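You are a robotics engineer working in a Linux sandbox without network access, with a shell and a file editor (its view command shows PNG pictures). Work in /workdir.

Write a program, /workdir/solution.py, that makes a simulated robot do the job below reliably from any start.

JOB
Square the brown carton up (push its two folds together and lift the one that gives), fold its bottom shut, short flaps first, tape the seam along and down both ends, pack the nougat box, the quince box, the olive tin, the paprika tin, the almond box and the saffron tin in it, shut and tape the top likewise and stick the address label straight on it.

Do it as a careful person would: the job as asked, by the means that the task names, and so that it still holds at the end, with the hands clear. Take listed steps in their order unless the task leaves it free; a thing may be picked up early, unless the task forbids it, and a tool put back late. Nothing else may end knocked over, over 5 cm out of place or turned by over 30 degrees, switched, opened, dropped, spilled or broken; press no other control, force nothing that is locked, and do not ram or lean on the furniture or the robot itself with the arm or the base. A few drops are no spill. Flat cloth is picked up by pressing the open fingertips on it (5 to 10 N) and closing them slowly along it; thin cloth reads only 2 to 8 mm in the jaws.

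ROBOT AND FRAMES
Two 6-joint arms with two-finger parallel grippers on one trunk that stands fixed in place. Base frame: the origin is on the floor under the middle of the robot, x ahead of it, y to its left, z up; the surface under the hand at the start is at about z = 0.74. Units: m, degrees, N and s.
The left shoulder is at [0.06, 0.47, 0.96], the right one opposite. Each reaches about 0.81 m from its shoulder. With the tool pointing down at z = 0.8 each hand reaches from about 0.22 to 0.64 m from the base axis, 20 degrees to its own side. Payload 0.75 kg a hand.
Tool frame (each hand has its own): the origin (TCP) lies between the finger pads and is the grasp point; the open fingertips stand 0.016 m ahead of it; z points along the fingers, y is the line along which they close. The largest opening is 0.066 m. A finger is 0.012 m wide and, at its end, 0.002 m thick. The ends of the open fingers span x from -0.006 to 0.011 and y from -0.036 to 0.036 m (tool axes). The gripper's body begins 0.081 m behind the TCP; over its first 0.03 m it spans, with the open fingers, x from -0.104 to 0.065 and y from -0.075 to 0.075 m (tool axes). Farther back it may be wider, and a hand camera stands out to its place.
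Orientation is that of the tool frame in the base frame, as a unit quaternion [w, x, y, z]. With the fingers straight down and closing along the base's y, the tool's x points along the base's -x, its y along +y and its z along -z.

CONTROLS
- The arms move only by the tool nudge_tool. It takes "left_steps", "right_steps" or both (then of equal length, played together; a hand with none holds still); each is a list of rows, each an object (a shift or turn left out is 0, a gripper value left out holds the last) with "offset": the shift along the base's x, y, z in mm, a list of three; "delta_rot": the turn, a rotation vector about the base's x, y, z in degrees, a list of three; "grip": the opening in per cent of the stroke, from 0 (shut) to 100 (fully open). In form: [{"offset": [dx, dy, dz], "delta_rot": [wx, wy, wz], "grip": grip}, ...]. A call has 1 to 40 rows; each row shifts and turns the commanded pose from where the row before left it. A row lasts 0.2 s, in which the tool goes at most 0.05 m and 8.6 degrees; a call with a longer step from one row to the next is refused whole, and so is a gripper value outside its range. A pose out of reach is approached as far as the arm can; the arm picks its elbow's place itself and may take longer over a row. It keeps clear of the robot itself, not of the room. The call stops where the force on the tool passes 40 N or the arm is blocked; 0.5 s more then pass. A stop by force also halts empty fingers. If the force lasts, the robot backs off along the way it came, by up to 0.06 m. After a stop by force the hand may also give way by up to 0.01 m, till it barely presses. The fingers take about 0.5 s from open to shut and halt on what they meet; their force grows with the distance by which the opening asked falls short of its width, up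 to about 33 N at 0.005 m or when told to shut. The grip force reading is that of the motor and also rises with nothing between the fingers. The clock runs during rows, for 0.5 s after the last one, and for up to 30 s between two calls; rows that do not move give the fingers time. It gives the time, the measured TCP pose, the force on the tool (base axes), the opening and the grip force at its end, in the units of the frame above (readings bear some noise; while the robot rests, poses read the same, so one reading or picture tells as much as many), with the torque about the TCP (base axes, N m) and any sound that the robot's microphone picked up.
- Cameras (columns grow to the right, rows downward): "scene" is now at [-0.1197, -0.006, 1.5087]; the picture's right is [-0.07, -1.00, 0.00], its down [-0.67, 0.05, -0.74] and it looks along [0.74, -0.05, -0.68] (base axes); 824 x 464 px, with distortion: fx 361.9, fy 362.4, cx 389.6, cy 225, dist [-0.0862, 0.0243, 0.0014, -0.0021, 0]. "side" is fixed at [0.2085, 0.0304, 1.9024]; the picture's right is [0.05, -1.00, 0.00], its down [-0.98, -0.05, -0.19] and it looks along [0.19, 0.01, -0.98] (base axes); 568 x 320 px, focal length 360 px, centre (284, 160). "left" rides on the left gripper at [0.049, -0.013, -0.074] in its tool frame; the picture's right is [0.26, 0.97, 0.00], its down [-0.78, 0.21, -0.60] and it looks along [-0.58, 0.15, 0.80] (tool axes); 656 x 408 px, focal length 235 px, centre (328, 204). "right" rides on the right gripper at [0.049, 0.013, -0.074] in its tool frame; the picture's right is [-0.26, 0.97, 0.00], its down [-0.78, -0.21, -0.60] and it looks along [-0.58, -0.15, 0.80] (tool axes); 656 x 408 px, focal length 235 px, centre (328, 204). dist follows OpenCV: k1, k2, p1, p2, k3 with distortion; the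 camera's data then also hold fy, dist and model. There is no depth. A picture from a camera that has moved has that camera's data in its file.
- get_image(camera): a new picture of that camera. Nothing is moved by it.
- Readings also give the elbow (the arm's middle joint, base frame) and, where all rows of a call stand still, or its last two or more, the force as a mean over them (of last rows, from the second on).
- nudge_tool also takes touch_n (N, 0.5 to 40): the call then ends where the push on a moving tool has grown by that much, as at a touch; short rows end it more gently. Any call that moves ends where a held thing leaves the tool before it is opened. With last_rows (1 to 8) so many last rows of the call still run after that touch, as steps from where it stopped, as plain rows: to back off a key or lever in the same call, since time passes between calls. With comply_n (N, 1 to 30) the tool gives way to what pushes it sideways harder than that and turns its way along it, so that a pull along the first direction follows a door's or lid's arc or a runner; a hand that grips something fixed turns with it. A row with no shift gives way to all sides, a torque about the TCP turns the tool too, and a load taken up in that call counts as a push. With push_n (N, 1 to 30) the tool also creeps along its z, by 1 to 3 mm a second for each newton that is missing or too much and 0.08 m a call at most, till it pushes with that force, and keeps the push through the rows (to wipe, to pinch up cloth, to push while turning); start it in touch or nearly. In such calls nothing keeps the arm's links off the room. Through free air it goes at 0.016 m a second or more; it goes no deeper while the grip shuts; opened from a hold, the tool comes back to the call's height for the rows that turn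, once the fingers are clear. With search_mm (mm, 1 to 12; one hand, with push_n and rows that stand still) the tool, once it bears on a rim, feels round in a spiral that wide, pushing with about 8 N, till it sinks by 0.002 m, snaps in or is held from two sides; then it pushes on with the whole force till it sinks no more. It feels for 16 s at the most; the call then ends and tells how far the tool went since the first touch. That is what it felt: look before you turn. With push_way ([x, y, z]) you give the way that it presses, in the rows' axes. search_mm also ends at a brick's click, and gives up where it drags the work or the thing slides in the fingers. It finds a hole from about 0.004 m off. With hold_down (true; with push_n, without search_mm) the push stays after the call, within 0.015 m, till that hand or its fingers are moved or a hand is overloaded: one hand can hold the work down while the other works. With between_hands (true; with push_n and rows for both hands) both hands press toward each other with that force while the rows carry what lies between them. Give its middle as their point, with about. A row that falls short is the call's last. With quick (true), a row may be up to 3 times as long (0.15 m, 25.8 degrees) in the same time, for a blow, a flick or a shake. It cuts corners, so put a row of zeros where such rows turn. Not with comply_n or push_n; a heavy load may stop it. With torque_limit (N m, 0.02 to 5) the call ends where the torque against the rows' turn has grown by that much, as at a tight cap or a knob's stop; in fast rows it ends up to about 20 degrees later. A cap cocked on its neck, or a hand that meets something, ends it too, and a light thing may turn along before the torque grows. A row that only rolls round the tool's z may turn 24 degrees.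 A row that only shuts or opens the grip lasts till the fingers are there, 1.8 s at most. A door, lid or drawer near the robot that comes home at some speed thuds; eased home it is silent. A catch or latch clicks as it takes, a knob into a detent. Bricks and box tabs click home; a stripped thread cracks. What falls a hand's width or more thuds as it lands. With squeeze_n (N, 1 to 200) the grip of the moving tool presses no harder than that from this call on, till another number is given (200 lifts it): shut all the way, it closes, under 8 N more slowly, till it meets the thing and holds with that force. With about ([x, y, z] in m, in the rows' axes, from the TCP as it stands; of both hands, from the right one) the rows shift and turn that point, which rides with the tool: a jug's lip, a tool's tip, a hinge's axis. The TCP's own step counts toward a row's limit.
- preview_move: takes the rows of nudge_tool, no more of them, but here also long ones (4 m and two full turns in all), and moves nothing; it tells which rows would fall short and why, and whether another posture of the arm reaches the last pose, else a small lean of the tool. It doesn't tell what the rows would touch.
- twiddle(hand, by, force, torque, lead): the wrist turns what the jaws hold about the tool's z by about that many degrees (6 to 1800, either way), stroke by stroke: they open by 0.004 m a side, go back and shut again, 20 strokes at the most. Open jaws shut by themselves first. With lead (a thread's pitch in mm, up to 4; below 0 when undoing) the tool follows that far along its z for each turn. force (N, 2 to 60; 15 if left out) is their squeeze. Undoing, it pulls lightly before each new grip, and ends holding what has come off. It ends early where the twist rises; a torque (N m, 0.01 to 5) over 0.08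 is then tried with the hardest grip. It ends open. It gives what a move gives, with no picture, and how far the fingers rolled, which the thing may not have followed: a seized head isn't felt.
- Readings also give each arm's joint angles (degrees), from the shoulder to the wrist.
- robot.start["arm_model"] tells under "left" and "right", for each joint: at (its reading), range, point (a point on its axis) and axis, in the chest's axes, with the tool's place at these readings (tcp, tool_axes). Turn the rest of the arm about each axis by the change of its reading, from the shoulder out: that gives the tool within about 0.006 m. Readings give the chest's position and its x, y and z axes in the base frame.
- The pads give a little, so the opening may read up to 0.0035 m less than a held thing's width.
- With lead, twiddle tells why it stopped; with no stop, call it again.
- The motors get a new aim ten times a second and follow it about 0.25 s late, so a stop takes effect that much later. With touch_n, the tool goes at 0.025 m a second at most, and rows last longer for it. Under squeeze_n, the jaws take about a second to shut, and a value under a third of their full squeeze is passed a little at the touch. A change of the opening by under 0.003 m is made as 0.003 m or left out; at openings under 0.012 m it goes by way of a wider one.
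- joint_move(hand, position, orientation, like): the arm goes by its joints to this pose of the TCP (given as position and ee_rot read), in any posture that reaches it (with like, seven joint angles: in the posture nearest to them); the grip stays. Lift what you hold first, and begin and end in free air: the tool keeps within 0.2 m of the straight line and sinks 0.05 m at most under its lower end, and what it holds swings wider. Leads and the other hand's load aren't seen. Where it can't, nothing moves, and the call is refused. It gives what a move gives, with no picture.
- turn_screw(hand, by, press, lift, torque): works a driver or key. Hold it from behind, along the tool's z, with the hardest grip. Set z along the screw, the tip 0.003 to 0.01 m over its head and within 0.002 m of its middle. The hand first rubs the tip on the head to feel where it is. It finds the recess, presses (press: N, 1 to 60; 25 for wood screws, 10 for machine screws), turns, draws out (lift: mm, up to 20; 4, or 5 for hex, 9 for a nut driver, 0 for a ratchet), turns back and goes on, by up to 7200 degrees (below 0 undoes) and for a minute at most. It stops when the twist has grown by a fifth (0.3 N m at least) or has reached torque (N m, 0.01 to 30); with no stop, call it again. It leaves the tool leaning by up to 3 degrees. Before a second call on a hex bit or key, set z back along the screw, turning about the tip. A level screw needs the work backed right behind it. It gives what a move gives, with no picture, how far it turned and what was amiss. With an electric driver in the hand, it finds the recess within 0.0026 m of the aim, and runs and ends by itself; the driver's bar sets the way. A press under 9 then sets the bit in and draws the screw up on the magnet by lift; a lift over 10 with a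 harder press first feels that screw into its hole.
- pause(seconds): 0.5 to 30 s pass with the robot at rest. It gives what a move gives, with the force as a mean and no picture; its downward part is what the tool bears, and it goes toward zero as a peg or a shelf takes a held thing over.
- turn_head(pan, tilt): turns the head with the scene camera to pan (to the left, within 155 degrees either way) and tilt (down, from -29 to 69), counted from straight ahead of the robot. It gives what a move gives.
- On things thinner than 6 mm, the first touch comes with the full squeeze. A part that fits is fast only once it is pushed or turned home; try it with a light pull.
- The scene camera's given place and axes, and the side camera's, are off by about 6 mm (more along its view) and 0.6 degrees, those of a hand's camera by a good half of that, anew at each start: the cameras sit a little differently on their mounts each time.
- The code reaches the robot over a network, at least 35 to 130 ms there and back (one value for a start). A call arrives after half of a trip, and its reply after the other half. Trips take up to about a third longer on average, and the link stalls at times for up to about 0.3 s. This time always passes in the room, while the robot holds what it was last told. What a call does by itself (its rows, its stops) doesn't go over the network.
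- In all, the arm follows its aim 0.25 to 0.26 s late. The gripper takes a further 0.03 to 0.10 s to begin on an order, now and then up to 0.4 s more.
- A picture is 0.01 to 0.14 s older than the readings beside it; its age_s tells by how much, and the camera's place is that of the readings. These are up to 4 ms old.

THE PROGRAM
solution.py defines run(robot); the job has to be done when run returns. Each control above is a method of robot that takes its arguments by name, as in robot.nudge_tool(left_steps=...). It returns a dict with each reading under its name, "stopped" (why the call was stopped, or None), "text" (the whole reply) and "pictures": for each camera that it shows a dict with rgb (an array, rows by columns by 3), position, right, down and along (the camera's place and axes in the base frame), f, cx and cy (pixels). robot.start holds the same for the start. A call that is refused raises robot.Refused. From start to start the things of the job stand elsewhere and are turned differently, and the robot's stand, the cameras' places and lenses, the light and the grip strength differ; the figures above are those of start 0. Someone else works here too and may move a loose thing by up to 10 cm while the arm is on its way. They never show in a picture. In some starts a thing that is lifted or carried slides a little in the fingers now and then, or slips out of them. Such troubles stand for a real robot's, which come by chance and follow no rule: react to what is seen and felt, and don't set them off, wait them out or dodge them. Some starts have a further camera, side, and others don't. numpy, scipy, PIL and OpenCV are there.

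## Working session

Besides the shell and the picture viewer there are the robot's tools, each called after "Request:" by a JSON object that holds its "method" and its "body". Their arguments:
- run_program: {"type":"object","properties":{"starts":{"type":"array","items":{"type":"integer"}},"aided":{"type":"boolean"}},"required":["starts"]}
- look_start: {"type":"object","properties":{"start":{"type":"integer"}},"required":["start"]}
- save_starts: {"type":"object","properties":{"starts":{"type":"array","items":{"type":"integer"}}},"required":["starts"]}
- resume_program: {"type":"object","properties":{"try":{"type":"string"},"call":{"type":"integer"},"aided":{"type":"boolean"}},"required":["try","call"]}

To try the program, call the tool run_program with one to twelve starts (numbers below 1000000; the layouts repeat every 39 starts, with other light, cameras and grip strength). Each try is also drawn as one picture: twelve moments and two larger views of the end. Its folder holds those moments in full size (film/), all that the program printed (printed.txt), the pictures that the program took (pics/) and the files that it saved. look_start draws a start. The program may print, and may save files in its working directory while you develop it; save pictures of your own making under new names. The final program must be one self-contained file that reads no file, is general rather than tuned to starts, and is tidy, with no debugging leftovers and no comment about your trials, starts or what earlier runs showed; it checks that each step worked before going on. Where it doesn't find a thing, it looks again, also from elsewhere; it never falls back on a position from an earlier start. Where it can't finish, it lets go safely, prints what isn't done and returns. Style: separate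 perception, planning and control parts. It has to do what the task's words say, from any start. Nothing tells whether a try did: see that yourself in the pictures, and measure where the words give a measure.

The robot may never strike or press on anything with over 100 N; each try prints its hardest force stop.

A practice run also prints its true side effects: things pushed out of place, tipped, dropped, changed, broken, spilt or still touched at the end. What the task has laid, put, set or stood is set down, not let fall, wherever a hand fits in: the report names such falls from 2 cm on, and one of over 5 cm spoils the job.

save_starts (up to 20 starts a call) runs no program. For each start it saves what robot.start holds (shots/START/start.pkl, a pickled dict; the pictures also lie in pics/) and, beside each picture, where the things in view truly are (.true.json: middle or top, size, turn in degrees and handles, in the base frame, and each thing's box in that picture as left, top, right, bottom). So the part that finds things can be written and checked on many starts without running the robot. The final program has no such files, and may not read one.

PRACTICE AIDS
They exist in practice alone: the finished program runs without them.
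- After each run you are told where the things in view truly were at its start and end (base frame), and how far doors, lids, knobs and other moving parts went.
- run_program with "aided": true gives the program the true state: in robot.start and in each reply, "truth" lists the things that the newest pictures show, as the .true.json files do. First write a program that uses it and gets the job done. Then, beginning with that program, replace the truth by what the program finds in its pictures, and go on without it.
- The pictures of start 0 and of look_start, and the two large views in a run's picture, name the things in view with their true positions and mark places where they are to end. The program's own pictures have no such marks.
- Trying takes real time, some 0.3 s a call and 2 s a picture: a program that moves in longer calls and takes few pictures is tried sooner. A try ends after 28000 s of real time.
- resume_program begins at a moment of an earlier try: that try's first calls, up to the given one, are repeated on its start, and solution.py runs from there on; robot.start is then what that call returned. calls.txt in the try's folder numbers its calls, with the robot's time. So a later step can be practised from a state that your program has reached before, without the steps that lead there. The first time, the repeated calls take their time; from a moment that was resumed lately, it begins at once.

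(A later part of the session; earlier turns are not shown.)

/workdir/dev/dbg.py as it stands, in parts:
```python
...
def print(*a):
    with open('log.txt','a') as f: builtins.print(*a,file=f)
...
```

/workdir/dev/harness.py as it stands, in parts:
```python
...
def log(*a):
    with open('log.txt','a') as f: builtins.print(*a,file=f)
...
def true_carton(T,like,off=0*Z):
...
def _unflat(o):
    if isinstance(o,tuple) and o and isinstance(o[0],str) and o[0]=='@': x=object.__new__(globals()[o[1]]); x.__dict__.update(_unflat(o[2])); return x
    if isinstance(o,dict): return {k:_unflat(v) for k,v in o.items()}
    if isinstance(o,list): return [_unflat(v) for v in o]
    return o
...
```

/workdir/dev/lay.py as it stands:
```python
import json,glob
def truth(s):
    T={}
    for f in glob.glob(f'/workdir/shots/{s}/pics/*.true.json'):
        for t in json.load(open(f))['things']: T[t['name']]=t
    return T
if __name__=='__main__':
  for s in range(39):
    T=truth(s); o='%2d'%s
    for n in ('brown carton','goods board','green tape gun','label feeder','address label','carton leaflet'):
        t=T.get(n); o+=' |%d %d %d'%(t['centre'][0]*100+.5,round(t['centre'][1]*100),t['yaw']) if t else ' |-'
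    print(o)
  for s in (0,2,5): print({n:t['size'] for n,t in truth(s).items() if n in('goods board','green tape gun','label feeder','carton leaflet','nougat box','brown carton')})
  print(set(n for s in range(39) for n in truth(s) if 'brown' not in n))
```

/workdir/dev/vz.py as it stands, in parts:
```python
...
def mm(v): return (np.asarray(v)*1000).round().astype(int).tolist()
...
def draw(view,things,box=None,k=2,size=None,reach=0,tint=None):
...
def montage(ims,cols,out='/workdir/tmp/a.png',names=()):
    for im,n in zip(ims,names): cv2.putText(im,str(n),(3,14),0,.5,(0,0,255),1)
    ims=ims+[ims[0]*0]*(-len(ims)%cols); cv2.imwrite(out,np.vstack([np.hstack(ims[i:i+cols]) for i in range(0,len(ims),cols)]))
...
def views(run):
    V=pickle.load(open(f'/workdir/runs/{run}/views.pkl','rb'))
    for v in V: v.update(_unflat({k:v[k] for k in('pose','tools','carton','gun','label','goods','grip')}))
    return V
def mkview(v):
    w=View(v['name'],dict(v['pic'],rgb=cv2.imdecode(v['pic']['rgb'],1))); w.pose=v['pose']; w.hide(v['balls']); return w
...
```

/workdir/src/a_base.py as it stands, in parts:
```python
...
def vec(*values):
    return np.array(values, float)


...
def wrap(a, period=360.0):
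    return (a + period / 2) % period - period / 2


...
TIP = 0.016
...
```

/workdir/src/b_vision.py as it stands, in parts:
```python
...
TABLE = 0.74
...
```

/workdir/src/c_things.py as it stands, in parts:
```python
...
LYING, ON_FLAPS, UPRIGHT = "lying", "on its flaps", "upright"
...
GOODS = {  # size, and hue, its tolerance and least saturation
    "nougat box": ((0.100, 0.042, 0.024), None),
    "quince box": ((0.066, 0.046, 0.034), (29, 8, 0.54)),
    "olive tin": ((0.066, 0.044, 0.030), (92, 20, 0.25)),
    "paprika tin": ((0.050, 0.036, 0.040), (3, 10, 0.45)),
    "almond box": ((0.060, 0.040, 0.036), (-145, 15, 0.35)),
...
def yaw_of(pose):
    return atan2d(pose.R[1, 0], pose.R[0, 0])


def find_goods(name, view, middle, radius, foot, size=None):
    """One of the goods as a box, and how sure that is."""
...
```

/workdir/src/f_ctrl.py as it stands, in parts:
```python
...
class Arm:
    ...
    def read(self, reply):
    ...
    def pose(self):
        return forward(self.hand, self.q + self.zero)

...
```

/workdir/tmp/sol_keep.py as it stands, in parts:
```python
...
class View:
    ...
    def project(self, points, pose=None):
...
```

```bash
cd /workdir && sed -n 1,150p src/c_things.py; grep -n "^def \|^class \|^[A-Z_]* = " src/a_base.py | head -70
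```

```text
# ======================================================================================
# Perception: the things of the job
# ======================================================================================

LYING, ON_FLAPS, UPRIGHT = "lying", "on its flaps", "upright"
LENGTH, WIDTH, HEIGHT, CARD, FLAP = 0.21, 0.14, 0.096, 0.004, 0.071
FAR, LEFT, NEAR, RIGHT = range(4)


def brown(view):
    return view.tint(32, 8, 0.24, 0.62)


def card(view):
    """Once the carton stands open, the faces that look up may be bleached, and its shadow is brownish too."""
    return view.tint(34, 9, np.interp(view.value, (0.35, 0.6), (0.3, 0.16)), 0.64)


class Carton:
    """The carton as a tube: x along its long walls, z toward the end that is being worked on.

    corner is the angle between the walls; flaps tells how far those of that end are folded in.
    """

    def __init__(self, x, y, yaw, corner, stance, flaps=(0, 0, 0, 0)):
        self.numbers, self.stance, self.flaps = vec(x, y, yaw, corner), stance, np.array(flaps, float)
        self.yaw, self.corner, self.u = yaw, corner, heading(yaw)
        self.w = cross(Z, self.u)
        if stance == LYING:
            self.pose = Pose(vec(x, y, TABLE + CARD + WIDTH / 2 * sind(corner)), frame(-self.w, x=self.u))
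        else:
            self.pose = Pose(vec(x, y, TABLE + HEIGHT / 2 + (FLAP if stance == ON_FLAPS else CARD / 2)), rot_z(yaw))
        self.middle = self.pose.p
        self.top = self.middle + Z * (HEIGHT + CARD) / 2

    def moved(self, numbers):
        return Carton(*numbers, *self.numbers[len(numbers):], self.stance, self.flaps)

    def gap(self, other):
        """How far the other is from it, a turn counting by the way of its corners."""
        return norm(other.numbers[:2] - self.numbers[:2]) + 0.002 * abs(other.yaw - self.yaw)

    def opened(self, corner=90):
        return self.moved((*self.numbers[:3], corner))

    def with_flaps(self, angles):
        return Carton(*self.numbers, self.stance, [angles.get(side, old) for side, old in enumerate(self.flaps)])

    def facing(self, yaw):
        """The same standing carton, with its x the way that is nearer to yaw."""
        halves = round((yaw - self.yaw) / 180)
        return Carton(*self.numbers + (0, 0, 180 * halves, 0), self.stance, np.roll(self.flaps, 2 * halves))

    def wall(self, side):
        """The middle of a wall, with its y outward."""
        slant = heading(self.corner)
        centre, along = (slant * WIDTH / 2, X) if side % 2 else (X * LENGTH / 2, -slant)
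        sign = 1 if side < 2 else -1
        out = cross(Z, along)
        return self.pose @ Pose(sign * (centre + out * CARD / 2), np.column_stack([sign * along, sign * out, Z]))

    def hinge(self, side, end=1):
        """The middle of a flap's crease, with its y outward and its z along the unfolded flap."""
        return self.wall(side) @ Pose(Z * end * (HEIGHT / 2 - (0 if side % 2 else CARD)), np.diag([end, 1.0, end]))

    def flap(self, side, angle, end=1):
        pose = self.hinge(side, end) @ Pose(np.zeros(3), rot_x(angle)) @ Pose(Z * (FLAP + 0.001) / 2, np.eye(3))
        return Box(pose, ((LENGTH if side % 2 else WIDTH) / 2 - 0.0025, CARD / 2, (FLAP - 0.001) / 2))

    def parts(self):
        """The four flaps of the working end, the walls, and the other flaps."""
        return ([self.flap(side, self.flaps[side]) for side in range(4)]
                + [Box(self.wall(side), ((LENGTH if side % 2 else WIDTH) / 2, CARD / 2, HEIGHT / 2)) for side in range(4)]
                + ([self.flap(side, 90, -1) for side in (LEFT, RIGHT)] if self.stance == UPRIGHT else
                   [self.flap(side, 0, -1) for side in range(4)]))

    def model(self, numbers):
        return self.moved(numbers).parts()


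def find_flat_carton(view):
    """The flat carton anywhere before the robot, and how sure that is."""
    flat = Carton(0.42, 0.05, 0, 2, LYING)
    rough, _ = match(view, brown(view), flat.model, flat.middle, 0.25, range(-180, 0, 6), 0.006)
    place, backing = fit(flat.model, rough, (0.02, 0.02, 6), [view], brown, (8, 5, 3))
    return flat.moved(place), backing


def by_its_creases(flat, views):
    """The flat carton turned so that its x points to the fold that gives, as the slots of its upper side tell."""
    def darkness(carton, view):
        uv = view.project(carton.pose @ np.array([(-0.035 + dx, 0.004, z) for dx in (-0.012, -0.002, 0, 0.002, 0.012)
                                                  for z in (-0.1, -0.085, -0.07, 0.07, 0.085, 0.1)])).reshape(5, -1, 2)
        shade = sample(view.rgb.mean(2), uv)
        return ((np.minimum(shade[0], shade[4]) - shade[1:4].min(0)) * sample(view.clear, uv).min(0)).sum()

    return max((flat, flat.moved(flat.numbers + (0, 0, 180, 0))), key=lambda c: sum(darkness(c, view) for view in views))


def evidence(carton, view, tint):
    """How much of this carton's edges the view shows, less what it lacks; edges that coincide count once."""
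    outline = Outline(carton.parts(), view).search(2, tint)
    _, cell, crowd = np.unique(np.int32(outline.uv // 3), axis=0, return_inverse=True, return_counts=True)
    return ((np.minimum(outline.strength, 0.6) * np.exp(-outline.offset ** 2 / 2.5) - 0.12) / crowd[cell.ravel()]).sum()


def wrong_shade(carton, view, side):
    """How much brighter or darker a flap shows than its slope allows: the light comes from above."""
    parts, eye = carton.parts(), view.pose.p
    flap = parts[side]
    face = flap.pose.R[:, 1] * np.sign((eye - flap.pose.p) @ flap.pose.R[:, 1])
    points = flap.pose @ (flap.half * [(x, 0, z) for x in np.linspace(-0.8, 0.8, 7) for z in (-0.5, 0, 0.5)]) + face * 0.003
    uv = view.project(points)[None]
    seen = ~np.any([part.blocks(eye, points) for part in parts], axis=0) & (sample(view.clear, uv)[0] > 0.99)
    shade = np.median(sample(view.value, uv)[0, seen]) if seen.sum() > 3 else np.nan
    return np.nan_to_num(np.clip(abs(shade - 0.33 - 0.45 * max(face[2], 0)) - 0.08, 0, 0.2))


def find_carton(expected, view, radius, flaps=None):
    """The carton within radius of where it is expected, and how sure that is.

    flaps: for each side whose flap may have moved, the least and the greatest angle.
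    """
    colour = brown if expected.corner < 15 else card
    tint, flaps, turn = colour(view), flaps or {}, min(90, 15 + 400 * radius)
    place, _ = match(view, tint, expected.model, expected.middle, radius, expected.yaw + np.arange(-turn, turn + 1, 4), 0.004)
    x, _ = fit(expected.model, np.r_[place, expected.corner], (0.008, 0.008, 4, 3), [view], colour, (6, 4, 3))
    carton = expected.moved(x)
    spread = np.r_[0.004, 0.004, 2, 3, [5 if side in flaps else 2 for side in range(4)]]
    for _ in range(2 if flaps else 1):
        for side, (least, most) in flaps.items():
            carton = max((carton.with_flaps({side: a}) for a in np.arange(most, least - 1, -4)),
                         key=lambda c: evidence(c, view, tint) - 50 * wrong_shade(c, view, side)
                         - min(0.1 * abs(c.flaps[side] - expected.flaps[side]), 3))
        x, backing = fit(lambda x: Carton(*x[:4], expected.stance, x[4:]).parts(), np.r_[carton.numbers, carton.flaps],
                         spread, [view], colour, (3, 2, 2), prior=np.r_[carton.numbers[:3], expected.corner, carton.flaps])
        carton = Carton(*x[:4], expected.stance, x[4:])
    return carton, backing


def find_lying_carton(expected, view):
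    """The carton on its side, however far it stands open."""
    def score(corner):
        guess = Carton(*expected.numbers[:3], corner, LYING)
        place, likeness = match(view, brown(view), guess.model, guess.middle, 0.1, guess.yaw + np.arange(-24, 25, 6), 0.005)
        return likeness, guess.moved(place)

    guesses = sorted(map(score, (2, 20, 40, 55, 70, 82, 91, 100)), key=lambda item: -item[0])
    return max((find_carton(guess, view, 0.01) for _, guess in guesses[:3]), key=lambda item: item[1])
15:HANDS = ("left", "right")
18:class Failure(Exception):
22:def vec(*values):
26:def norm(v):
30:def unit(v):
34:def cross(a, b):
38:def cosd(a):
42:def sind(a):
46:def atan2d(y, x):
50:def wrap(a, period=360.0):
54:def heading(yaw):
58:def rot_x(a):
63:def rot_y(a):
68:def rot_z(a):
73:def from_rotvec(w):
77:def to_rotvec(R):
81:def rot(axis, angle):
85:def frame(z, y=None, x=None):
95:class Pose:
127:SHOULDER = {"left": vec(0.06, 0.47, 0.96), "right": vec(0.06, -0.47, 0.96)}
128:MIRROR = {"left": -1, "right": 1}
129:JOINT_RANGE = np.array([[-175, 175], [-104, 70], [2, 178], [-175, 175], [-105, 126], [-175, 175]], float)
130:JOINT_SLACK = vec(0, 0, 0, 0, 0, 7)  # a roll that falls so far short does no harm
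131:WRIST_TO_TOOL = np.array([[0, 0, 1], [0, 1, 0], [-1, 0, 0]], float)
132:TIP = 0.016
133:DOWN = frame(-Z, y=Y)
136:def arm_chain(hand, q):
150:def forward(hand, q):
154:def inverse(hand, pose, near=None):
173:def flip(q):
178:def joint_path(hand, start, end):
186:def joint_margin(q):
192:def at_tips(point, R, ahead=TIP):
198:def hand_balls(opening):
207:def arm_balls(hand, q, opening, load=None):
```

```bash
cd /workdir && cat dev/harness.py; cat dev/lg.sh
```

```text
# ---------------------------------------------------------------- development harness
import builtins, pickle, time, glob, copy, traceback, sys, os
np.set_printoptions(precision=1, suppress=True, linewidth=200)
def log(*a):
    with open('log.txt','a') as f: builtins.print(*a,file=f)
def mm(v): return (np.asarray(v)*1000).round().astype(int).tolist()
def _panels(th,fl):
    e=vec(cosd(th),0,sind(th)); n=vec(-sind(th),0,cosd(th)); A=vec(-.105,0,.0035); B=vec(.105,0,.0035)
    W={'front':((A+B)/2-Z*.002,Z,.049),'back':((A+B)/2+e*.14+Z*.002,-Z,.049),'left':(A+e*.07+n*.002,-n,.045),'right':(B+e*.07-n*.002,n,.045)}; o={}
    for k,(c,inw,h) in W.items():
        o['brown carton' if k=='front' else f'brown carton {k} wall']=c
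        for s,nm in ((-1,'bottom'),(1,'top')):
            nm=f'brown carton {k} {nm} flap'; a=fl.get(nm,0); o[nm]=c+s*Y*h+.035*(s*Y*cosd(a)+inw*sind(a))
    return o
_TH=[0]
def true_carton(T,like,off=0*Z):
    fl={n:t['now'] for n,t in T.items() if 'flap' in n}
    ths=[t['now'] if 'back' not in n else 180-t['now'] for n,t in T.items() if n.endswith('wall')]; th=_TH[0]=ths[0] if ths else _TH[0] or (180-like.corner if like.stance==UPRIGHT else like.corner); P=_panels(th,fl)
    ns=[n for n in P if n in T]
    if len(ns)<3 and like.stance==UPRIGHT and 'brown carton' in T and 'brown carton inside' in T and abs(T['brown carton']['centre'][2]-.79)<.004:
        f=vec(*T['brown carton']['centre']); d=unit((T['brown carton inside']['top']-f)*(1,1,0)); y=T['brown carton']['yaw']; w=cross(Z,heading(y)); y+=180*(w@d<0)
        c=Carton(*(f+cross(Z,heading(y))*.072+off)[:2],y,180-th if ths else like.corner,UPRIGHT,[fl.get(f'brown carton {k} top flap',np.nan) for k in ('right','back','left','front')]).facing(like.yaw)
        c.seen=~np.isnan(c.flaps); c.flaps=np.where(c.seen,c.flaps,like.flaps); c.odd=False; return c
    if len(ns)<3: return None
    A=np.array([P[n] for n in ns]); B=np.array([T[n]['centre'] for n in ns]); R=Rotation.align_vectors(B-B.mean(0),A-A.mean(0))[0].as_matrix(); K=Pose(B.mean(0)-R@A.mean(0),R)
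    m=K@(vec(0,0,.0035)+.07*vec(cosd(th),0,sind(th)))+off; yaw=atan2d(R[1,0],R[0,0])
    if abs(R[2,1])<.7: c=Carton(*m[:2],like.yaw+wrap(yaw-like.yaw),th,LYING,like.flaps*0); c.odd=abs(R[2,2])<.99; return c
    up=R[2,1]>0; end='top' if up else 'bottom'; order=('right','front','left','back') if up else ('right','back','left','front')
    c=Carton(*m[:2],yaw,180-th if up else th,UPRIGHT if up else ON_FLAPS,[fl.get(f'brown carton {k} {end} flap',np.nan) for k in order]).facing(like.yaw)
    c.seen=~np.isnan(c.flaps); c.flaps=np.where(c.seen,c.flaps,like.flaps); c.odd=abs(R[2,1])<.995 or abs(m[2]-c.middle[2])>.004; return c
def true_gun(t,off=0*Z):
    from scipy.optimize import least_squares
    c=np.array(t['centre'])+off; d=np.array(t['handles'][0])+off-c; way=unit(d*(1,1,0)); p=atan2d(d[2],norm(d[:2]))+10.7
    nose,up=-way*cosd(p)-Z*sind(p),Z*cosd(p)-way*sind(p); R0=np.column_stack([nose,up,cross(nose,up)]) if t['tilt']>45 else rot_z(t['yaw'])
    def f(w):
        R=from_rotvec(w)@R0; return np.r_[(R@vec(-.093,-.0175,0)-d)/.0006,(np.degrees(np.arccos(np.clip(R[2,2],-1,1)))-t['tilt'])/.3,wrap(atan2d(R[1,0],R[0,0])-t['yaw'])/.3]
    R=from_rotvec(least_squares(f,np.zeros(3)+.01).x)@R0; return Pose(c-R@GUN_CENTRE,R)
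def gs(g,c): d=g.p-c.top; return 'al %d sd %d up %d p %.0f roll %.0f yaw %.0f'%(*mm([-d@c.u,d@c.w,d[2]]),atan2d(-g.R[2,0],g.R[2,1]),np.degrees(np.arcsin(g.R[2,2])),np.degrees(np.arcsin(-g.R[:,2]@c.u)))
def grip_error(g,tool): e=(tool@GUN_GRIP.inverse()).inverse()@g; return 'shift %s turn %s'%(mm(e@GUN_GRIP.p-GUN_GRIP.p),to_rotvec(e.R).round())
def cs(c): return '%s %s y%.0f c%.1f %s'%(c.stance[:2],mm(c.middle[:2]),c.yaw,c.corner,c.flaps.round().astype(int).tolist() if c.stance!=LYING else '')+(' ODD' if getattr(c,'odd',0) else '')
def _flat(o):
    if isinstance(o,(Pose,Box,Carton,Arm,Room,Eyes)): return ('@',type(o).__name__,_flat(o.__dict__))
    if isinstance(o,dict): return {k:_flat(v) for k,v in o.items()}
    if isinstance(o,list): return [_flat(v) for v in o]
    return copy.deepcopy(o)
def _unflat(o):
    if isinstance(o,tuple) and o and isinstance(o[0],str) and o[0]=='@': x=object.__new__(globals()[o[1]]); x.__dict__.update(_unflat(o[2])); return x
    if isinstance(o,dict): return {k:_unflat(v) for k,v in o.items()}
    if isinstance(o,list): return [_unflat(v) for v in o]
    return o
class Spy:
    def __init__(s,robot): s.r=robot; s.start=robot.start; s.Refused=robot.Refused; s.T={}; s.n=0; s.t=robot.start.get('time_s',0)
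    def __getattr__(s,name):
        def call(**k):
            r=getattr(s.r,name)(**k); s.n+=1; s.t=r.get('time_s',s.t); s.last=r
            if name=='get_image': s.T={t['name']:t for t in r.get('truth') or []}
            odd=[k[:60] for k in r if 'reach' in k]
            if r.get('stopped') or odd or r.get('sound'): log('  !%d t%d'%(s.n,s.t),sys._getframe(1).f_code.co_name,(r.get('stopped') or '')[:75],*odd,r.get('sound') or '',r.get('left_ft_force'),r.get('right_ft_force'))
            return r
        return call
class DevJob(Job):
    def __init__(s,robot):
        if 'left_position' not in robot.start: robot.start=robot.pause(seconds=.5)
        spy=Spy(robot); s.V=[]; s.snaps={}; s.off=0*Z; s.done=0
        if RESUME:
            C=[(_unflat(pickle.load(open(f'/workdir/runs/{r}/snaps.pkl','rb'))[n]),n) for r,n in (RESUME if isinstance(RESUME,list) else [RESUME])]; s.robot=spy; s.body=Body(spy)
            snap,spy.n=min(C,key=lambda c:abs(c[0].get('t',0)-spy.t)*.1*('t' in c[0])+sum(norm(c[0]['arms'][h].q-s.body.arms[h].q) for h in HANDS)); s.taken=dict.fromkeys(HANDS); s.__dict__.update(snap)
            s.body.arms=s.arms; s.body.left,s.body.right=s.arms['left'],s.arms['right']; s.body.take(robot.start)
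        else: Job.__init__(s,spy)
    def snap(s,name):
        s.t=s.robot.t
        s.snaps[s.robot.n]=_flat({k:v for k,v in s.__dict__.items() if k not in('robot','body','V','W','snaps')}); log('== %s call %d t%d'%(name,s.robot.n,s.robot.t))
    def look(s,name='scene',hiding=HANDS):
        v=Job.look(s,name,hiding); s.seen=s.robot.T; s.W=getattr(s,'W',[])[-3:]+[v]
        s.V.append(dict(name=name,n=s.robot.n,by=[sys._getframe(i).f_code.co_name for i in range(1,5)],pic=dict(v.picture,rgb=cv2.imencode('.png',v.picture['rgb'])[1]),T=s.robot.T,off=s.off,
            **_flat(dict(pose=v.pose,balls=np.concatenate([s.balls(h) for h in hiding]),tools={h:a.pose for h,a in s.arms.items()},carton=s.carton,gun=s.gun,label=s.label,goods=s.goods,grip=getattr(s,'grip',None)))))
        return v
    def say(s,*hs): log('  t%d'%s.robot.t,sys._getframe(2).f_code.co_name,*[f"{h[0]}:{mm(s.arms[h].pose.p)} sh{mm(s.arms[h].shortfall)} F{s.arms[h].force.round().astype(int).tolist()} w{s.arms[h].opening*1000:.1f}" for h in hs])
    def work(s,strokes,*a,**k):
        ok=Job.work(s,strokes,*a,**k)
        if VERBOSE>3: s.look(); c=true_carton(s.seen,s.carton,s.off); log('  now',s.robot.n,c and cs(c))
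        if VERBOSE>2: s.say(*strokes)
        return ok
    def hold(s,t):
        Job.hold(s,t)
        if VERBOSE>1: s.say(*HANDS); s.look(); c=true_carton(s.seen,s.carton,s.off); log('  held',c and cs(c))
    def find_the_rest(s,view):
        t=[t for t in (true_carton(v['T'],s.carton) for v in s.V[-8:]) if t]; t=t and t[-1]
        if t: s.off=(s.carton.middle-t.middle)*(1,1,0); log('flat',cs(s.carton),'true',cs(t),'zero',s.eyes.zero('left'),s.eyes.zero('right'))
        Job.find_the_rest(s,view)
    def judge(s,old,what):
        t=true_carton(s.seen,s.carton.with_flaps(dict(enumerate(old.flaps))),s.off) if s.seen else None; c=s.carton
        if t is None: log('  %s %d ?'%(what,s.robot.n),cs(c)); return None
        bad=norm(t.middle-c.middle)>.005 or abs(t.yaw-c.yaw)>3 or abs(t.corner-c.corner)>3.5 or np.abs(t.flaps-c.flaps).max()>12
        if bad or VERBOSE or t.odd or norm(t.middle-old.middle)>.012: log('  %s %d'%(what,s.robot.n),cs(t),*(['!!VISION',cs(c)] if bad else ['d',mm((c.middle-t.middle)[:2]),'%.1f %.1f'%(c.yaw-t.yaw,c.corner-t.corner)]))
        if bad and TRUTH: s.note_carton(t); return norm(t.middle-old.middle)
    def see_carton(s,*a,**k):
        old=s.carton; t0=time.process_time()
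        try: r=Job.see_carton(s,*a,**k)
        except Failure:
            if not (TRUTH and s.seen): raise
            log('  !!LOST'); r=0
        s.V[-1]['args']=(a,k); r2=s.judge(old,sys._getframe(1).f_code.co_name)
        return r if r2 is None else r2
    def see_gun_in_hand(s,*a):
        try: Job.see_gun_in_hand(s,*a)
        finally:
            t=s.seen.get('green tape gun'); arm=s.arms['right']; g=arm.pose@s.grip.inverse(); t=t and true_gun(t,s.off)
            if VERBOSE>1 or t and norm(t.p-g.p)>.008 or sys.exc_info()[0]: log('   gun %d'%s.robot.n,gs(g,s.carton),'| true',t and gs(t,s.carton),t and grip_error(t,arm.pose),'w%.1f'%(arm.opening*1000),sys.exc_info()[1] or '')
    def roll(s,leg,lead=0,**k):
        Job.roll(s,leg,lead,**k)
        if VERBOSE>1 and lead: log('   ',leg,'lead %.1f t6 %.2f'%(lead*1000,s.arms['right'].twist),gs(s.arms['right'].pose@s.grip.inverse(),s.carton))
        if VERBOSE>2 and lead:
            s.look(); t=s.seen.get('green tape gun'); c=true_carton(s.seen,s.carton,s.off); log('      true',t and gs(true_gun(t,s.off),c or s.carton),c and cs(c))
    def press_on(s,*a):
        if VERBOSE>1: log('    free t6 %.2f'%s.arms['right'].twist)
        return Job.press_on(s,*a)
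    def is_taped(s):
        n=len(s.V); r=Job.is_taped(s); c=s.carton; W=s.W[-(len(s.V)-n):]
        log('  taped',r,'lid %.2f near %.2f'%(tape_on_lid(c,W[0]),tape_on_end(c,W[0],NEAR)),'far %.2f'%tape_on_end(c,W[1],FAR) if len(W)>1 else ''); return r
    def see_which(s,*a): r=Job.see_which(s,*a); s.judge(a[0],'which'); return r
    def see_lying_carton(s): old=s.carton; Job.see_lying_carton(s); s.judge(old,'lying')
    def check(s,name,centre,yaw,period):
        t=getattr(s,'seen',{}).get(name)
        if not t: return None
        d=centre-t['centre']-s.off; a=wrap(yaw-t['yaw'],period); bad=norm(d[:2])>.007 or abs(a)>6
        if bad or VERBOSE and s.done: log('  %s %d'%(name,s.robot.n),'!!VISION' if bad else '',mm(d),round(a),'tilt',t['tilt'])
        return (np.array(t['centre'])+s.off,yaw-a) if bad and TRUTH else None
    def note_gun(s,g):
        if sys._getframe(1).f_code.co_name!='put_gun_down':
            t=s.check('green tape gun',g@GUN_CENTRE,yaw_of(g),360)
            if t: g=lying_gun((*t[0][:2],t[1]))
        Job.note_gun(s,g)
    def note_feeder(s,p):
        t=s.check('address label',p[0].pose.p,yaw_of(p[0].pose)-90,180); Job.note_feeder(s,feeder_parts((*t[0][:2],t[1]+90)) if t else p)
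    def note_goods(s,n,b):
        t=s.check(n,b.pose.p,yaw_of(b.pose),180); Job.note_goods(s,n,Box(Pose(t[0],rot_z(t[1])),b.half) if t else b)
def run(robot):
    job=DevJob(robot); t0=time.process_time()
    try:
        steps=job.steps()
        while job.done<min(len(steps),UNTIL):
            job.snap(steps[job.done][0]); steps[job.done][1](); job.done+=1
        job.snap('end')
    except Exception: log(traceback.format_exc(limit=-4).replace('^','').replace('~','')); job.let_go()
    finally:
        log('cpu %d'%(time.process_time()-t0)); pickle.dump(job.V,open('views.pkl','wb')); pickle.dump(job.snaps,open('snaps.pkl','wb'))
#!/bin/bash
# compact logs: lg.sh 086
for d in /workdir/runs/$1*; do echo "## $(basename $d)"; grep -v "^ *$\|^Traceback\|^    [a-z(]\|^cpu" $d/log.txt | sed 's/File "solution.py", line [0-9]*, //; s/<run_path>.//; s/^== \([a-z]*\) .* call/=\1/; s/stopped in row//; s/the commanded pose.*measured one//' | awk '/^=/{printf "%s%s ", (p?"":""), $0; p=1; next} {if(p)print ""; p=0; print}END{print ""}' | cut -c1-${2:-170}; done
```

```bash
cd /workdir && export PYTHONPATH=dev:tmp:$PYTHONPATH OMP_NUM_THREADS=1 && cat > tmp/k1.py <<'E'
from vz import *
import glob
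for d in sorted(glob.glob('runs/%s_*'%sys.argv[1])):
    r=os.path.basename(d); o=r[4:]; last=None
    for v in views(r):
        if v['name']!='scene' or not v['carton']: continue
        e=_unflat(v['carton']) if isinstance(v['carton'],tuple) else v['carton']
        if e.stance!=ON_FLAPS: continue
        t=true_carton(v['T'],e,v['off'])
        if not t: continue
        by=[b for b in v['by'] if b not in('look','see_carton','see_which','line_up','<lambda>')][0]
        k=(round(t.corner,0),tuple((t.flaps/3).round()))
        if k!=last: o+=' | %d %s %.1f %s'%(v['n'],by[:7],t.corner,'/'.join('%d'%a for a in t.flaps))
        last=k
    print(o)
E
python3 tmp/k1.py 096 2>&1 | cut -c1-900
```

```text
start100 | 86 stand_u 87.2 0/0/0/0 | 102 true_up 89.6 0/0/0/0 | 117 fold_sh 89.4 84/3/85/-1 | 118 fold_sh 89.4 84/2/85/-2 | 120 shift 89.4 85/0/84/0 | 128 bring_t 89.3 88/-3/84/0 | 131 fold_lo 89.3 85/-1/84/0 | 144 shut_lo 88.9 90/90/90/90
start101 | 83 stand_u 84.9 0/0/0/0 | 98 true_up 88.6 0/0/0/-1 | 113 fold_sh 88.2 84/1/83/-3 | 114 fold_sh 88.2 84/2/83/-2 | 116 shift 88.2 83/0/84/0 | 124 bring_t 88.2 84/-2/84/0 | 127 fold_lo 88.2 83/-1/84/0 | 139 shut_lo 88.9 90/90/90/90
start90 | 83 stand_u 88.6 0/-1/0/0 | 98 fold_sh 88.5 83/0/83/0 | 99 fold_sh 88.5 83/1/83/-1 | 101 shift 88.5 83/0/83/0 | 109 bring_t 88.4 84/-2/83/0 | 112 fold_lo 88.4 83/-1/83/0 | 126 shut_lo 89.7 90/90/90/90 | 219 bring_t 89.6 90/88/90/90 | 224 clasp 89.6 90/90/90/90 | 232 bring_t 89.6 90/88/90/90 | 237 turn_ov 89.6 90/90/90/90
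start91 | 84 stand_u 89.4 0/0/0/0 | 99 fold_sh 89.1 86/1/85/0 | 100 fold_sh 89.1 86/2/85/-1 | 102 shift 89.1 85/0/86/0 | 110 bring_t 89.1 87/-2/86/0 | 113 fold_lo 89.1 85/-1/86/0 | 127 shut_lo 88.7 90/90/90/90
start92 | 83 stand_u 89.4 0/-1/0/0 | 86 fold_sh 89.4 0/0/0/0 | 98 fold_sh 89.3 84/1/84/0 | 99 fold_sh 89.3 84/2/84/-1 | 101 shift 89.3 84/0/84/0 | 109 bring_t 89.3 87/-2/84/0 | 112 fold_lo 89.3 84/-1/84/0 | 126 shut_lo 87.6 90/90/90/90
start93 | 92 stand_u 82.1 -1/0/0/0 | 97 true_up 82.1 0/0/0/0 | 106 true_up 89.3 0/0/0/0 | 119 fold_sh 88.9 0/0/86/0 | 120 fold_sh 88.9 83/0/86/0 | 122 shift 88.9 86/0/81/0 | 130 bring_t 88.7 87/-2/81/0 | 133 fold_lo 88.7 85/-1/81/0 | 145 shut_lo 87.2 89/66/90/-1 | 149 shut_lo 87.9 88/42/90/89
start94 | 86 stand_u 81.2 0/-1/0/0 | 102 true_up 89.9 0/-2/0/0 | 105 fold_sh 89.9 0/-1/0/0 | 117 fold_sh 89.7 84/-1/76/1 | 118 fold_sh 89.7 84/-1/76/0 | 133 fold_sh 89.6 85/-1/85/0 | 134 fold_sh 89.6 85/-1/85/0 | 136 shift 89.6 85/0/85/-1 | 144 bring_t 89.5 83/0/85/-1 | 147 fold_lo 89.5 85/-1/85/-1 | 160 shut_lo 89.7 90/90/90/90 | 181 see_gun 89.1 90/90/90/90
start95 | 84 stand_u 88.2 0/0/0/0 | 99 fold_sh 88.2 86/0/86/-1 | 100 fold_sh 88.2 86/0/86/-1 | 102 shift 88.2 86/0/86/0 | 110 bring_t 88.2 85/-2/85/0 | 113 fold_lo 88.2 86/-1/85/0 | 127 shut_lo 87.2 90/89/112/1 | 131 shut_lo 87.4 88/49/90/1
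start96 | 83 stand_u 89.2 0/-2/0/0 | 86 fold_sh 89.2 0/0/0/0 | 97 fold_sh 89.0 84/0/85/-1 | 125 shut_lo 87.4 90/90/90/90
start97 | 82 stand_u 87.5 0/-1/0/0 | 98 true_up 90.4 0/1/0/0 | 113 fold_sh 90.4 85/2/84/-1 | 114 fold_sh 90.4 85/3/84/-2 | 116 shift 90.4 84/0/85/0 | 124 bring_t 90.0 87/-3/85/0 | 127 fold_lo 90.0 83/-1/85/0 | 139 shut_lo 88.7 90/90/90/90
start98 | 83 stand_u 88.8 0/0/0/0 | 98 fold_sh 88.6 84/0/84/-1 | 99 fold_sh 88.6 84/0/84/-1 | 101 shift 88.6 84/0/84/0 | 109 bring_t 88.6 84/-2/84/0 | 112 fold_lo 88.6 84/-1/84/0 | 126 shut_lo 88.5 90/90/90/90
start99 | 84 stand_u 89.5 0/0/0/0 | 99 fold_sh 89.4 83/1/85/0 | 102 shift 89.4 85/0/83/0 | 110 bring_t 89.4 87/-2/83/0 | 113 fold_lo 89.4 85/-1/83/0 | 127 shut_lo 88.4 90/90/90/90
```

```bash
cd /workdir && sed -n 150,262p src/c_things.py; dev/lg.sh 096_start97 200 | grep -v "tin 4[0-9] \|box 4[0-9] " | tail -22
```

```text
    return max((find_carton(guess, view, 0.01) for _, guess in guesses[:3]), key=lambda item: item[1])


GOODS = {  # size, and hue, its tolerance and least saturation
    "nougat box": ((0.100, 0.042, 0.024), None),
    "quince box": ((0.066, 0.046, 0.034), (29, 8, 0.54)),
    "olive tin": ((0.066, 0.044, 0.030), (92, 20, 0.25)),
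    "paprika tin": ((0.050, 0.036, 0.040), (3, 10, 0.45)),
    "almond box": ((0.060, 0.040, 0.036), (-145, 15, 0.35)),
    "saffron tin": ((0.042, 0.034, 0.024), (50, 7, 0.55)),
}
BOARD = vec(0.2, 0.3, 0.01)


def lying_box(size, foot):
    """The model of a box that stands level; a fourth number, if any, raises it."""
    return lambda x: [Box(Pose(vec(x[0], x[1], foot + size[2] / 2 + sum(x[3:])), rot_z(x[2])), np.array(size) / 2)]


def pale_wood(view):
    return view.tint(41, 7, 0.12, 0.31)


def lettered_cream(view):
    """Pale, with dark lettering near."""
    stroke = disc(max(2, 0.007 * view.focal[0] / (view.pose.p[2] - TABLE)))
    paper = cv2.morphologyEx(view.rgb, cv2.MORPH_CLOSE, stroke)
    light = paper.max(2)
    pale = ramp((light - paper.min(2)) / (light + 0.03), 0.19, 0.11) * ramp(light, 0.6, 0.8)
    ink = ramp((paper - view.rgb).mean(2) / (light + 0.03), 0.08, 0.2) * cv2.erode(pale, disc(1))
    return np.float32(pale * ramp(cv2.blur(cv2.dilate(ink, stroke), (2 * len(stroke) - 1,) * 2), 0.05, 0.4))


def goods_tint(name, view):
    colour = GOODS[name][1]
    return colour and view.tint(*colour)


def yaw_of(pose):
    return atan2d(pose.R[1, 0], pose.R[0, 0])


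def find_goods(name, view, middle, radius, foot, size=None):
    """One of the goods as a box, and how sure that is."""
    size, tint = size or GOODS[name][0], goods_tint(name, view)
    model = lying_box(size, foot)
    sought = lying_box((*size[:2], 0), foot + size[2]) if tint is None else model
    likeness, place = lettered_cream(view) if tint is None else tint, middle
    for span in (radius, 0.02):
        place, score = match(view, likeness, sought, vec(*place[:2], foot + size[2]), span, range(0, 180, 6), 0.002)
    place, backing = fit(model, place, (0.005, 0.005, 6), [view], lambda view: tint, (4, 3, 2))
    return model(place)[0], min(2 * score, 0.3 + backing)


def box_close_up(box, view, screens=()):
    """A box that is roughly known, by its edges alone: from near, glare takes its colours."""
    model = lying_box(2 * box.half, box.pose.p[2] - box.half[2])
    place, score = match_edges(view, model, vec(*box.pose.p[:2], yaw_of(box.pose)), 0.03, 48, screens)
    place, _ = fit(model, place, (0.003, 0.003, 4), [view], None, (3, 2), screens=screens)
    return model(place)[0], score


def find_board(view):
    model = lying_box(BOARD, TABLE)
    wares = np.max([goods_tint(name, view) for name in GOODS if GOODS[name][1]], axis=0)
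    likeness = np.maximum(pale_wood(view), 0.8 * wares)
    place, score = match(view, likeness, model, vec(0.48, 0.38, TABLE), 0.25, range(0, 180, 5), 0.005)
    place, _ = fit(model, place, (0.01, 0.01, 5), [view], pale_wood, (5, 3))
    return model(place), 2 * score


ROLLER = 0.012
GUN_HEIGHT = TABLE + 0.029
GUN_CENTRE = vec(-0.141, 0.049, 0)
GUN_BALLS = np.array([(0, 0, 0, 0.027), (-0.041, 0.015, 0, 0.034), (-0.105, 0.058, 0, 0.06), (-0.161, 0.032, 0, 0.035)]
                     + [(x, 0.032, 0, 0.019) for x in (-0.21, -0.245, -0.28)])


def gun_parts(pose):
    """The hub, handle and roll of the tape gun: its origin is in the roller, x to the nose, y to the roll."""
    def at(*place):
        return pose @ Pose(vec(*place), np.eye(3))

    return [Cylinder(at(-0.105, 0.058, 0), 0.038, 0.0255), Box(at(-0.229, 0.032, 0), (0.0645, 0.009, 0.0155)),
            Cylinder(at(-0.105, 0.058, 0), 0.054, 0.025)]


def whole_gun(pose):
    return gun_parts(pose) + [Box(pose @ Pose(vec(-0.086, 0.009, 0), np.eye(3)), (0.098, 0.025, 0.029))]


def lying_gun(x):
    """The gun's pose on the table, from the place of its middle."""
    return Pose(vec(x[0], x[1], GUN_HEIGHT), rot_z(x[2])) @ Pose(-GUN_CENTRE, np.eye(3))


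def gun_green(view):
    return view.tint(145, 25, 0.17)


def gun_colours(view):
    return np.maximum(gun_green(view), view.tint(30, 9, 0.46))


def find_gun(view, middle, radius):
    def greens(x):
        hub, handle, _ = gun_parts(lying_gun(x))
        return [Cylinder(hub.pose + Z * hub.half[2], hub.half[0], 0), handle]

    place = middle
    for span, yaws in ((radius, range(-180, 180, 8)), (0.02, None)):
        place, score = match(view, gun_green(view), greens, vec(*place[:2], GUN_HEIGHT + 0.02), span,
                             yaws or place[2] + np.arange(-8, 9, 2))
   gun 166 al 33 sd -2 up 12 p 55 roll 2 yaw -1 | true al 41 sd 3 up 12 p 57 roll 1 yaw -0 shift [9, 0, -4] turn [-0. -2.  1.] w21.8 
  taped True lid 0.21 near 0.06 far 0.32
=turning 196 t405 
  bring_to 209 on [342, -50] y28 c88.7 [90, 89, 90, 90] d [-2, -2] -0.0 1.8
  bring_to 222 on [342, -50] y28 c88.7 [90, 89, 90, 90] d [-2, -2] 0.0 1.9
  bring_to 235 on [342, -50] y28 c88.7 [90, 89, 90, 90] d [-2, -2] -0.1 1.9
=packing 253 t537 
  quince box 293 !!VISION [13, 7, -10] -2 tilt 90
  !353 t713 send  10 (left hand): the held thing left the tool; the commanded   [2.9, -2.1, 1.1] [-0.5, 0.2, 0.1]
  !381 t760 send  11 (left hand): the held thing left the tool; the commanded   [-2.0, 1.8, -1.1] [-0.2, 0.0, 0.8]
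  in line_up
  in approach
  in go_to
  in carrying
Slipped: the left hand has lost what it held
During handling of the above exception, another exception occurred:
  in run
  in pack_all
  in pack
  in find_dropped
Failure: the saffron tin is lost
```

```bash
cd /workdir && export PYTHONPATH=dev:tmp:$PYTHONPATH OMP_NUM_THREADS=1 && cat tmp/u3.py; cat > tmp/k2.py <<'E'
from vz import *
for v in views(sys.argv[1]):
    if v['n']>int(sys.argv[2]):
        print(v['n'],v['name'],v['by'][1:3],[(n[:3],mm(t['centre']),t['yaw'],t['tilt']) for n,t in v['T'].items() if n in sys.argv[3].split(',')])
E
python3 tmp/k2.py 096_start97 250 "quince box,saffron tin" | cut -c1-200
```

```text
from vz import *
import sys
ims=[];N=[]
for v in views(sys.argv[1]):
    if not eval(sys.argv[2],{'n':v['n'],'by':v['by'],'name':v['name']}): continue
    w=mkview(v); w.clear[:]=1; c=v['carton']; p=w.project(c.top); r=110 if v['name']=='scene' else 200
    g=v['T'].get('green tape gun'); g=g and true_gun(g,v['off'])
    print(v['n'],v['name'],v['by'][0],g and g.p[2]>.79 and gs(g,c)+' | est '+gs(v['tools']['right']@v['grip'].inverse(),c))
    ims.append(draw(w,[],np.r_[p-(r,r),p+(r,r*.9)] if v['name']=='scene' else (100,0,556,408),size=(330,315))); N.append(v['n'])
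montage(ims,min(4,len(ims)),names=N)
253 scene ['see_carton', 'turn_over'] [('qui', [655, 440, 767], -144.0, 0), ('saf', [532, 529, 762], -144.0, 0)]
256 scene ['see_carton', 'line_up'] [('qui', [655, 440, 767], -144.0, 0), ('saf', [532, 529, 762], -144.0, 0)]
268 scene ['see_carton', 'splay'] [('qui', [655, 440, 767], -144.0, 0), ('saf', [532, 529, 762], -144.0, 0)]
270 left ['<lambda>', 'line_up'] [('qui', [655, 440, 767], -144.0, 0), ('saf', [532, 529, 762], -144.0, 0)]
279 scene ['see_carton', 'line_up'] [('qui', [655, 440, 767], -144.0, 0), ('saf', [532, 529, 762], -144.0, 0)]
286 left ['<lambda>', 'line_up'] [('qui', [655, 440, 767], -144.0, 0), ('saf', [532, 529, 762], -144.0, 0)]
293 scene ['pack', 'pack_all'] [('qui', [648, 394, 773], -146.0, 90), ('saf', [532, 529, 762], -144.0, 0)]
295 left ['<lambda>', 'line_up'] [('qui', [648, 394, 773], -146.0, 90), ('saf', [532, 529, 762], -144.0, 0)]
304 scene ['see_carton', 'line_up'] [('qui', [362, -74, 947], 117.0, 92), ('saf', [532, 529, 762], -144.0, 0)]
313 left ['<lambda>', 'line_up'] [('qui', [359, -71, 767], 114.0, 90), ('saf', [532, 529, 762], -144.0, 0)]
322 scene ['see_carton', 'line_up'] [('qui', [359, -71, 767], 114.0, 90), ('saf', [532, 529, 762], -144.0, 0)]
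330 left ['<lambda>', 'line_up'] [('qui', [349, -76, 763], 80.0, 3), ('saf', [532, 529, 762], -144.0, 0)]
339 scene ['see_carton', 'line_up'] [('qui', [349, -76, 763], 80.0, 3), ('saf', [532, 529, 762], -144.0, 0)]
348 left ['<lambda>', 'line_up'] [('qui', [351, -79, 764], 80.0, 5), ('saf', [532, 529, 762], -144.0, 0)]
357 scene ['pack', 'pack_all'] [('qui', [351, -79, 764], 80.0, 5), ('saf', [532, 529, 762], -144.0, 0)]
359 left ['<lambda>', 'line_up'] [('qui', [351, -79, 764], 80.0, 5), ('saf', [532, 529, 762], -144.0, 0)]
365 scene ['see_carton', 'line_up'] [('qui', [351, -79, 764], 80.0, 5), ('saf', [532, 529, 762], -144.0, 0)]
373 left ['<lambda>', 'line_up'] [('qui', [351, -80, 763], 80.0, 3), ('saf', [532, 529, 762], -144.0, 0)]
384 scene ['pack', 'pack_all'] [('qui', [351, -80, 763], 80.0, 3), ('saf', [533, 209, 761], 44.0, 90)]
```

```bash
cd /workdir && ls runs/096_start97 runs/096_start97/film | head -40; sed -n 345,390p runs/096_start97/calls.txt | cut -c1-170
```

```text
runs/096_start97:
calls.txt
film
film.png
log.txt
pics
printed.txt
snaps.pkl
solution.py
views.pkl

runs/096_start97/film:
00_0s.png
01_73s.png
02_111s.png
03_197s.png
04_282s.png
05_353s.png
06_385s.png
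07_462s.png
08_537s.png
09_632s.png
10_719s.png
11_771s.png
345 696.4 s nudge_tool
346 698.8 s nudge_tool
347 703.3 s nudge_tool
348 703.4 s get_image
349 705.0 s nudge_tool
350 706.2 s nudge_tool
351 708.2 s nudge_tool
352 709.8 s nudge_tool
353 713.2 s nudge_tool
354 714.0 s nudge_tool
355 715.3 s nudge_tool
356 719.2 s nudge_tool
357 719.2 s get_image
358 723.3 s nudge_tool
359 723.3 s get_image
360 724.9 s nudge_tool
361 726.1 s nudge_tool
362 728.1 s nudge_tool
363 729.8 s nudge_tool
364 734.3 s nudge_tool
365 734.3 s get_image
366 735.3 s nudge_tool
367 736.1 s nudge_tool
368 737.9 s nudge_tool
369 739.5 s nudge_tool
370 740.5 s nudge_tool
371 742.6 s nudge_tool
372 748.0 s nudge_tool
373 748.1 s get_image
374 749.6 s nudge_tool
375 750.4 s nudge_tool
376 751.1 s nudge_tool
377 751.9 s nudge_tool
378 753.1 s nudge_tool
379 755.3 s nudge_tool
380 756.9 s nudge_tool
381 760.8 s nudge_tool
382 762.0 s nudge_tool
383 765.8 s nudge_tool
384 765.8 s get_image
385 767.7 s nudge_tool
386 768.7 s nudge_tool
387 770.1 s nudge_tool
388 771.1 s nudge_tool
```

```bash
cd /workdir && export PYTHONPATH=dev:tmp:$PYTHONPATH OMP_NUM_THREADS=1 && cat > tmp/k3.py <<'E'
from vz import *
import glob
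for d in sorted(glob.glob('runs/0[7-9]*_*')):
    r=os.path.basename(d); o=''
    if not os.path.exists(d+'/views.pkl') or 'packing' not in open(d+'/log.txt').read(): continue
    try: V=views(r)
    except Exception: continue
    for v in V:
        if v['name']!='scene': continue
        for n,t in v['T'].items():
            if n in GOODS and t['centre'][2]>.88:
                top=t['centre'][2]+GOODS[n][0][2]/2; tip=(v['tools']['left']@(Z*TIP))[2]
                o+=' %s %d/%d'%(n[:3],(top-tip)*1000,t['tilt'])
    L=open(d+'/log.txt').read()
    if o: print(r,o,'lost',L.count('(left hand): the held'))
E
python3 tmp/k3.py; sed -n 192,212p src/a_base.py
```

```text
074_start17  nou 14/0 nou -30/0 qui 17/1 oli 14/6 lost 0
086_start17  nou 16/0 qui 15/1 oli 13/1 pap 10/0 alm 19/1 saf 19/1 lost 1
086_start3  nou 19/1 qui 15/1 oli 16/0 pap 14/1 alm 16/0 saf 17/1 lost 0
090_start83  nou 21/0 qui 17/0 oli 14/0 pap 17/1 alm 16/0 saf 17/0 lost 0
090_start86  nou 16/0 qui 15/0 oli 14/1 pap 16/0 alm 16/1 saf 16/0 lost 0
090_start87  nou 16/0 qui 18/0 oli 14/2 pap 15/2 alm 13/1 saf 6/90 lost 1
096_start101  nou 15/0 qui 14/1 oli 13/1 pap 16/0 alm 18/1 saf 18/1 lost 0
096_start90  nou 15/1 qui 16/1 oli 17/1 pap 18/1 alm 14/1 lost 0
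096_start91  nou 15/1 qui 19/1 oli 18/1 pap 19/1 lost 2
096_start92  nou 15/2 qui 13/2 oli 20/1 pap 17/0 alm 16/5 saf 16/0 lost 0
096_start96  nou 15/0 qui 13/0 oli 14/2 pap 14/0 alm 12/0 saf 12/2 lost 0
096_start97  nou 19/1 qui 18/92 oli 19/1 pap 19/1 alm 13/89 lost 2
096_start99  nou 17/0 nou 20/11 nou 20/11 nou 21/3 lost 0
def at_tips(point, R, ahead=TIP):
    """The tool's pose that has the middle between the fingertips at this point."""
    return Pose(point - R[:, 2] * ahead, R)


@functools.cache
def hand_balls(opening):
    """The hand as balls (x, y, z, radius) in the tool's axes."""
    fingers = [(0.0025, side * (opening / 2 + 0.7 * r - 0.004), z, r) for side in (-1, 1)
               for z, r in zip(np.linspace(0.009, -0.066, 8), np.linspace(0.008, 0.023, 8))]
    rail = [(0, y, -0.1, 0.027) for y in (-0.055, -0.025, 0.025, 0.055)]
    cameras = [(-0.078, 0, -0.105, 0.032), (-0.04, 0, -0.12, 0.022), (0.048, 0, -0.095, 0.021)]
    return np.array(fingers + rail + cameras + [(0, 0, -0.135, 0.038), (0, 0, -0.175, 0.036)])


def arm_balls(hand, q, opening, load=None):
    """The hand, the balls of its load if any, and the arm's links."""
    tool, elbow, wrist, _ = arm_chain(hand, q)
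    balls = hand_balls(round(opening, 3)) if load is None else np.r_[hand_balls(round(opening, 3)), load]
    links = np.r_[np.linspace(wrist, elbow, 8), np.linspace(elbow, SHOULDER[hand], 7)[1:]]
    return np.r_[np.c_[tool @ balls[:, :3], balls[:, 3]], np.c_[links, np.full(len(links), 0.045)]]
```

```bash
cd /workdir && export PYTHONPATH=dev:tmp:$PYTHONPATH OMP_NUM_THREADS=1 && cat > tmp/k4.py <<'E'
from vz import *
import glob
ims=[]
for r in '086_start17 090_start87 096_start91 096_start97'.split():
    for v in views(r):
        if 'find_dropped' not in v['by'] : continue
        w=mkview(v); gone=[n for n in GOODS if n in v['goods']][0]; t=v['T'].get(gone); print(r,v['n'],gone,t and (mm(t['centre']),t['yaw'],t['tilt']),'was',mm(v['goods'][gone].pose.p))
        if not t: continue
        long,wide,high=GOODS[gone][0]
        for foot in (0,.01):
            o=''
            for a,b,c in ((long, wide, high), (long, high, wide), (wide, high, long)):
                box,s=find_goods(gone,w,vec(.48,.25,.75),.35,TABLE+foot,(max(a,b),min(a,b),c)); o+='  %s %d %.2f'%(mm(box.pose.p-t['centre']-v['off']),wrap(yaw_of(box.pose)-t['yaw'],90),s)
            print('   ',o)
        p=w.project(np.array(t['centre'])); w.clear[:]=1; ims.append(draw(w,[],np.r_[p-50,p+50],size=(300,300)))
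montage(ims,len(ims))
E
python3 tmp/k4.py
```

```text
086_start17 285 paprika tin ([560, 321, 770], 99.0, 0) was [564, 355, 770]
      [9, 4, -10] 8 0.70  [12, 6, -12] 15 0.80  [6, 1, -5] 9 0.90
      [2, 0, 0] 8 0.65  [0, 0, -2] 14 0.80  [-5, -3, 5] 14 0.70
090_start87 312 saffron tin ([453, 509, 757], -108.0, 90) was [607, 511, 762]
      [12, 6, -5] -29 0.87  [6, -1, 0] -21 0.70  [1, -6, 4] -22 0.60
      [4, -1, 5] -29 0.87  [3, -5, 10] -22 0.70  [0, -8, 14] -22 0.70
096_start91 326 olive tin ([508, 339, 765], 86.0, 0) was [511, 340, 765]
      [17, 6, -10] 7 1.30  [11, 2, -3] -1 1.15  [-3, -4, 8] -1 0.65
      [8, 1, 0] 7 1.30  [0, -4, 7] 0 1.20  [-14, -9, 18] -1 0.65
096_start97 293 quince box ([648, 394, 773], -146.0, 90) was [658, 440, 767]
      [18, 11, -16] -9 0.80  [13, 5, -10] -7 0.90  [-3, -2, 0] -3 0.97
      [5, 8, -6] -3 0.63  [4, 0, 0] -7 0.95  [-7, -5, 10] -8 0.94
096_start97 357 almond box ([616, 221, 760], -154.0, 90) was [526, 442, 768]
      [3, 2, -2] -4 1.26  [1, 1, 0] -2 1.25  [-10, -3, 10] -5 1.26
      [-7, -1, 8] -5 1.18  [-10, -2, 10] -3 1.25  [-22, -6, 20] -5 1.26
096_start97 384 saffron tin ([533, 209, 761], 44.0, 90) was [534, 527, 762]
      [-378, 406, -9] 15 0.24  [-386, 398, -4] -19 0.26  [-388, 394, 0] -19 0.23
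      [-382, 398, 1] 15 0.24  [-388, 392, 6] -14 0.26  [-390, 388, 10] -19 0.25
```

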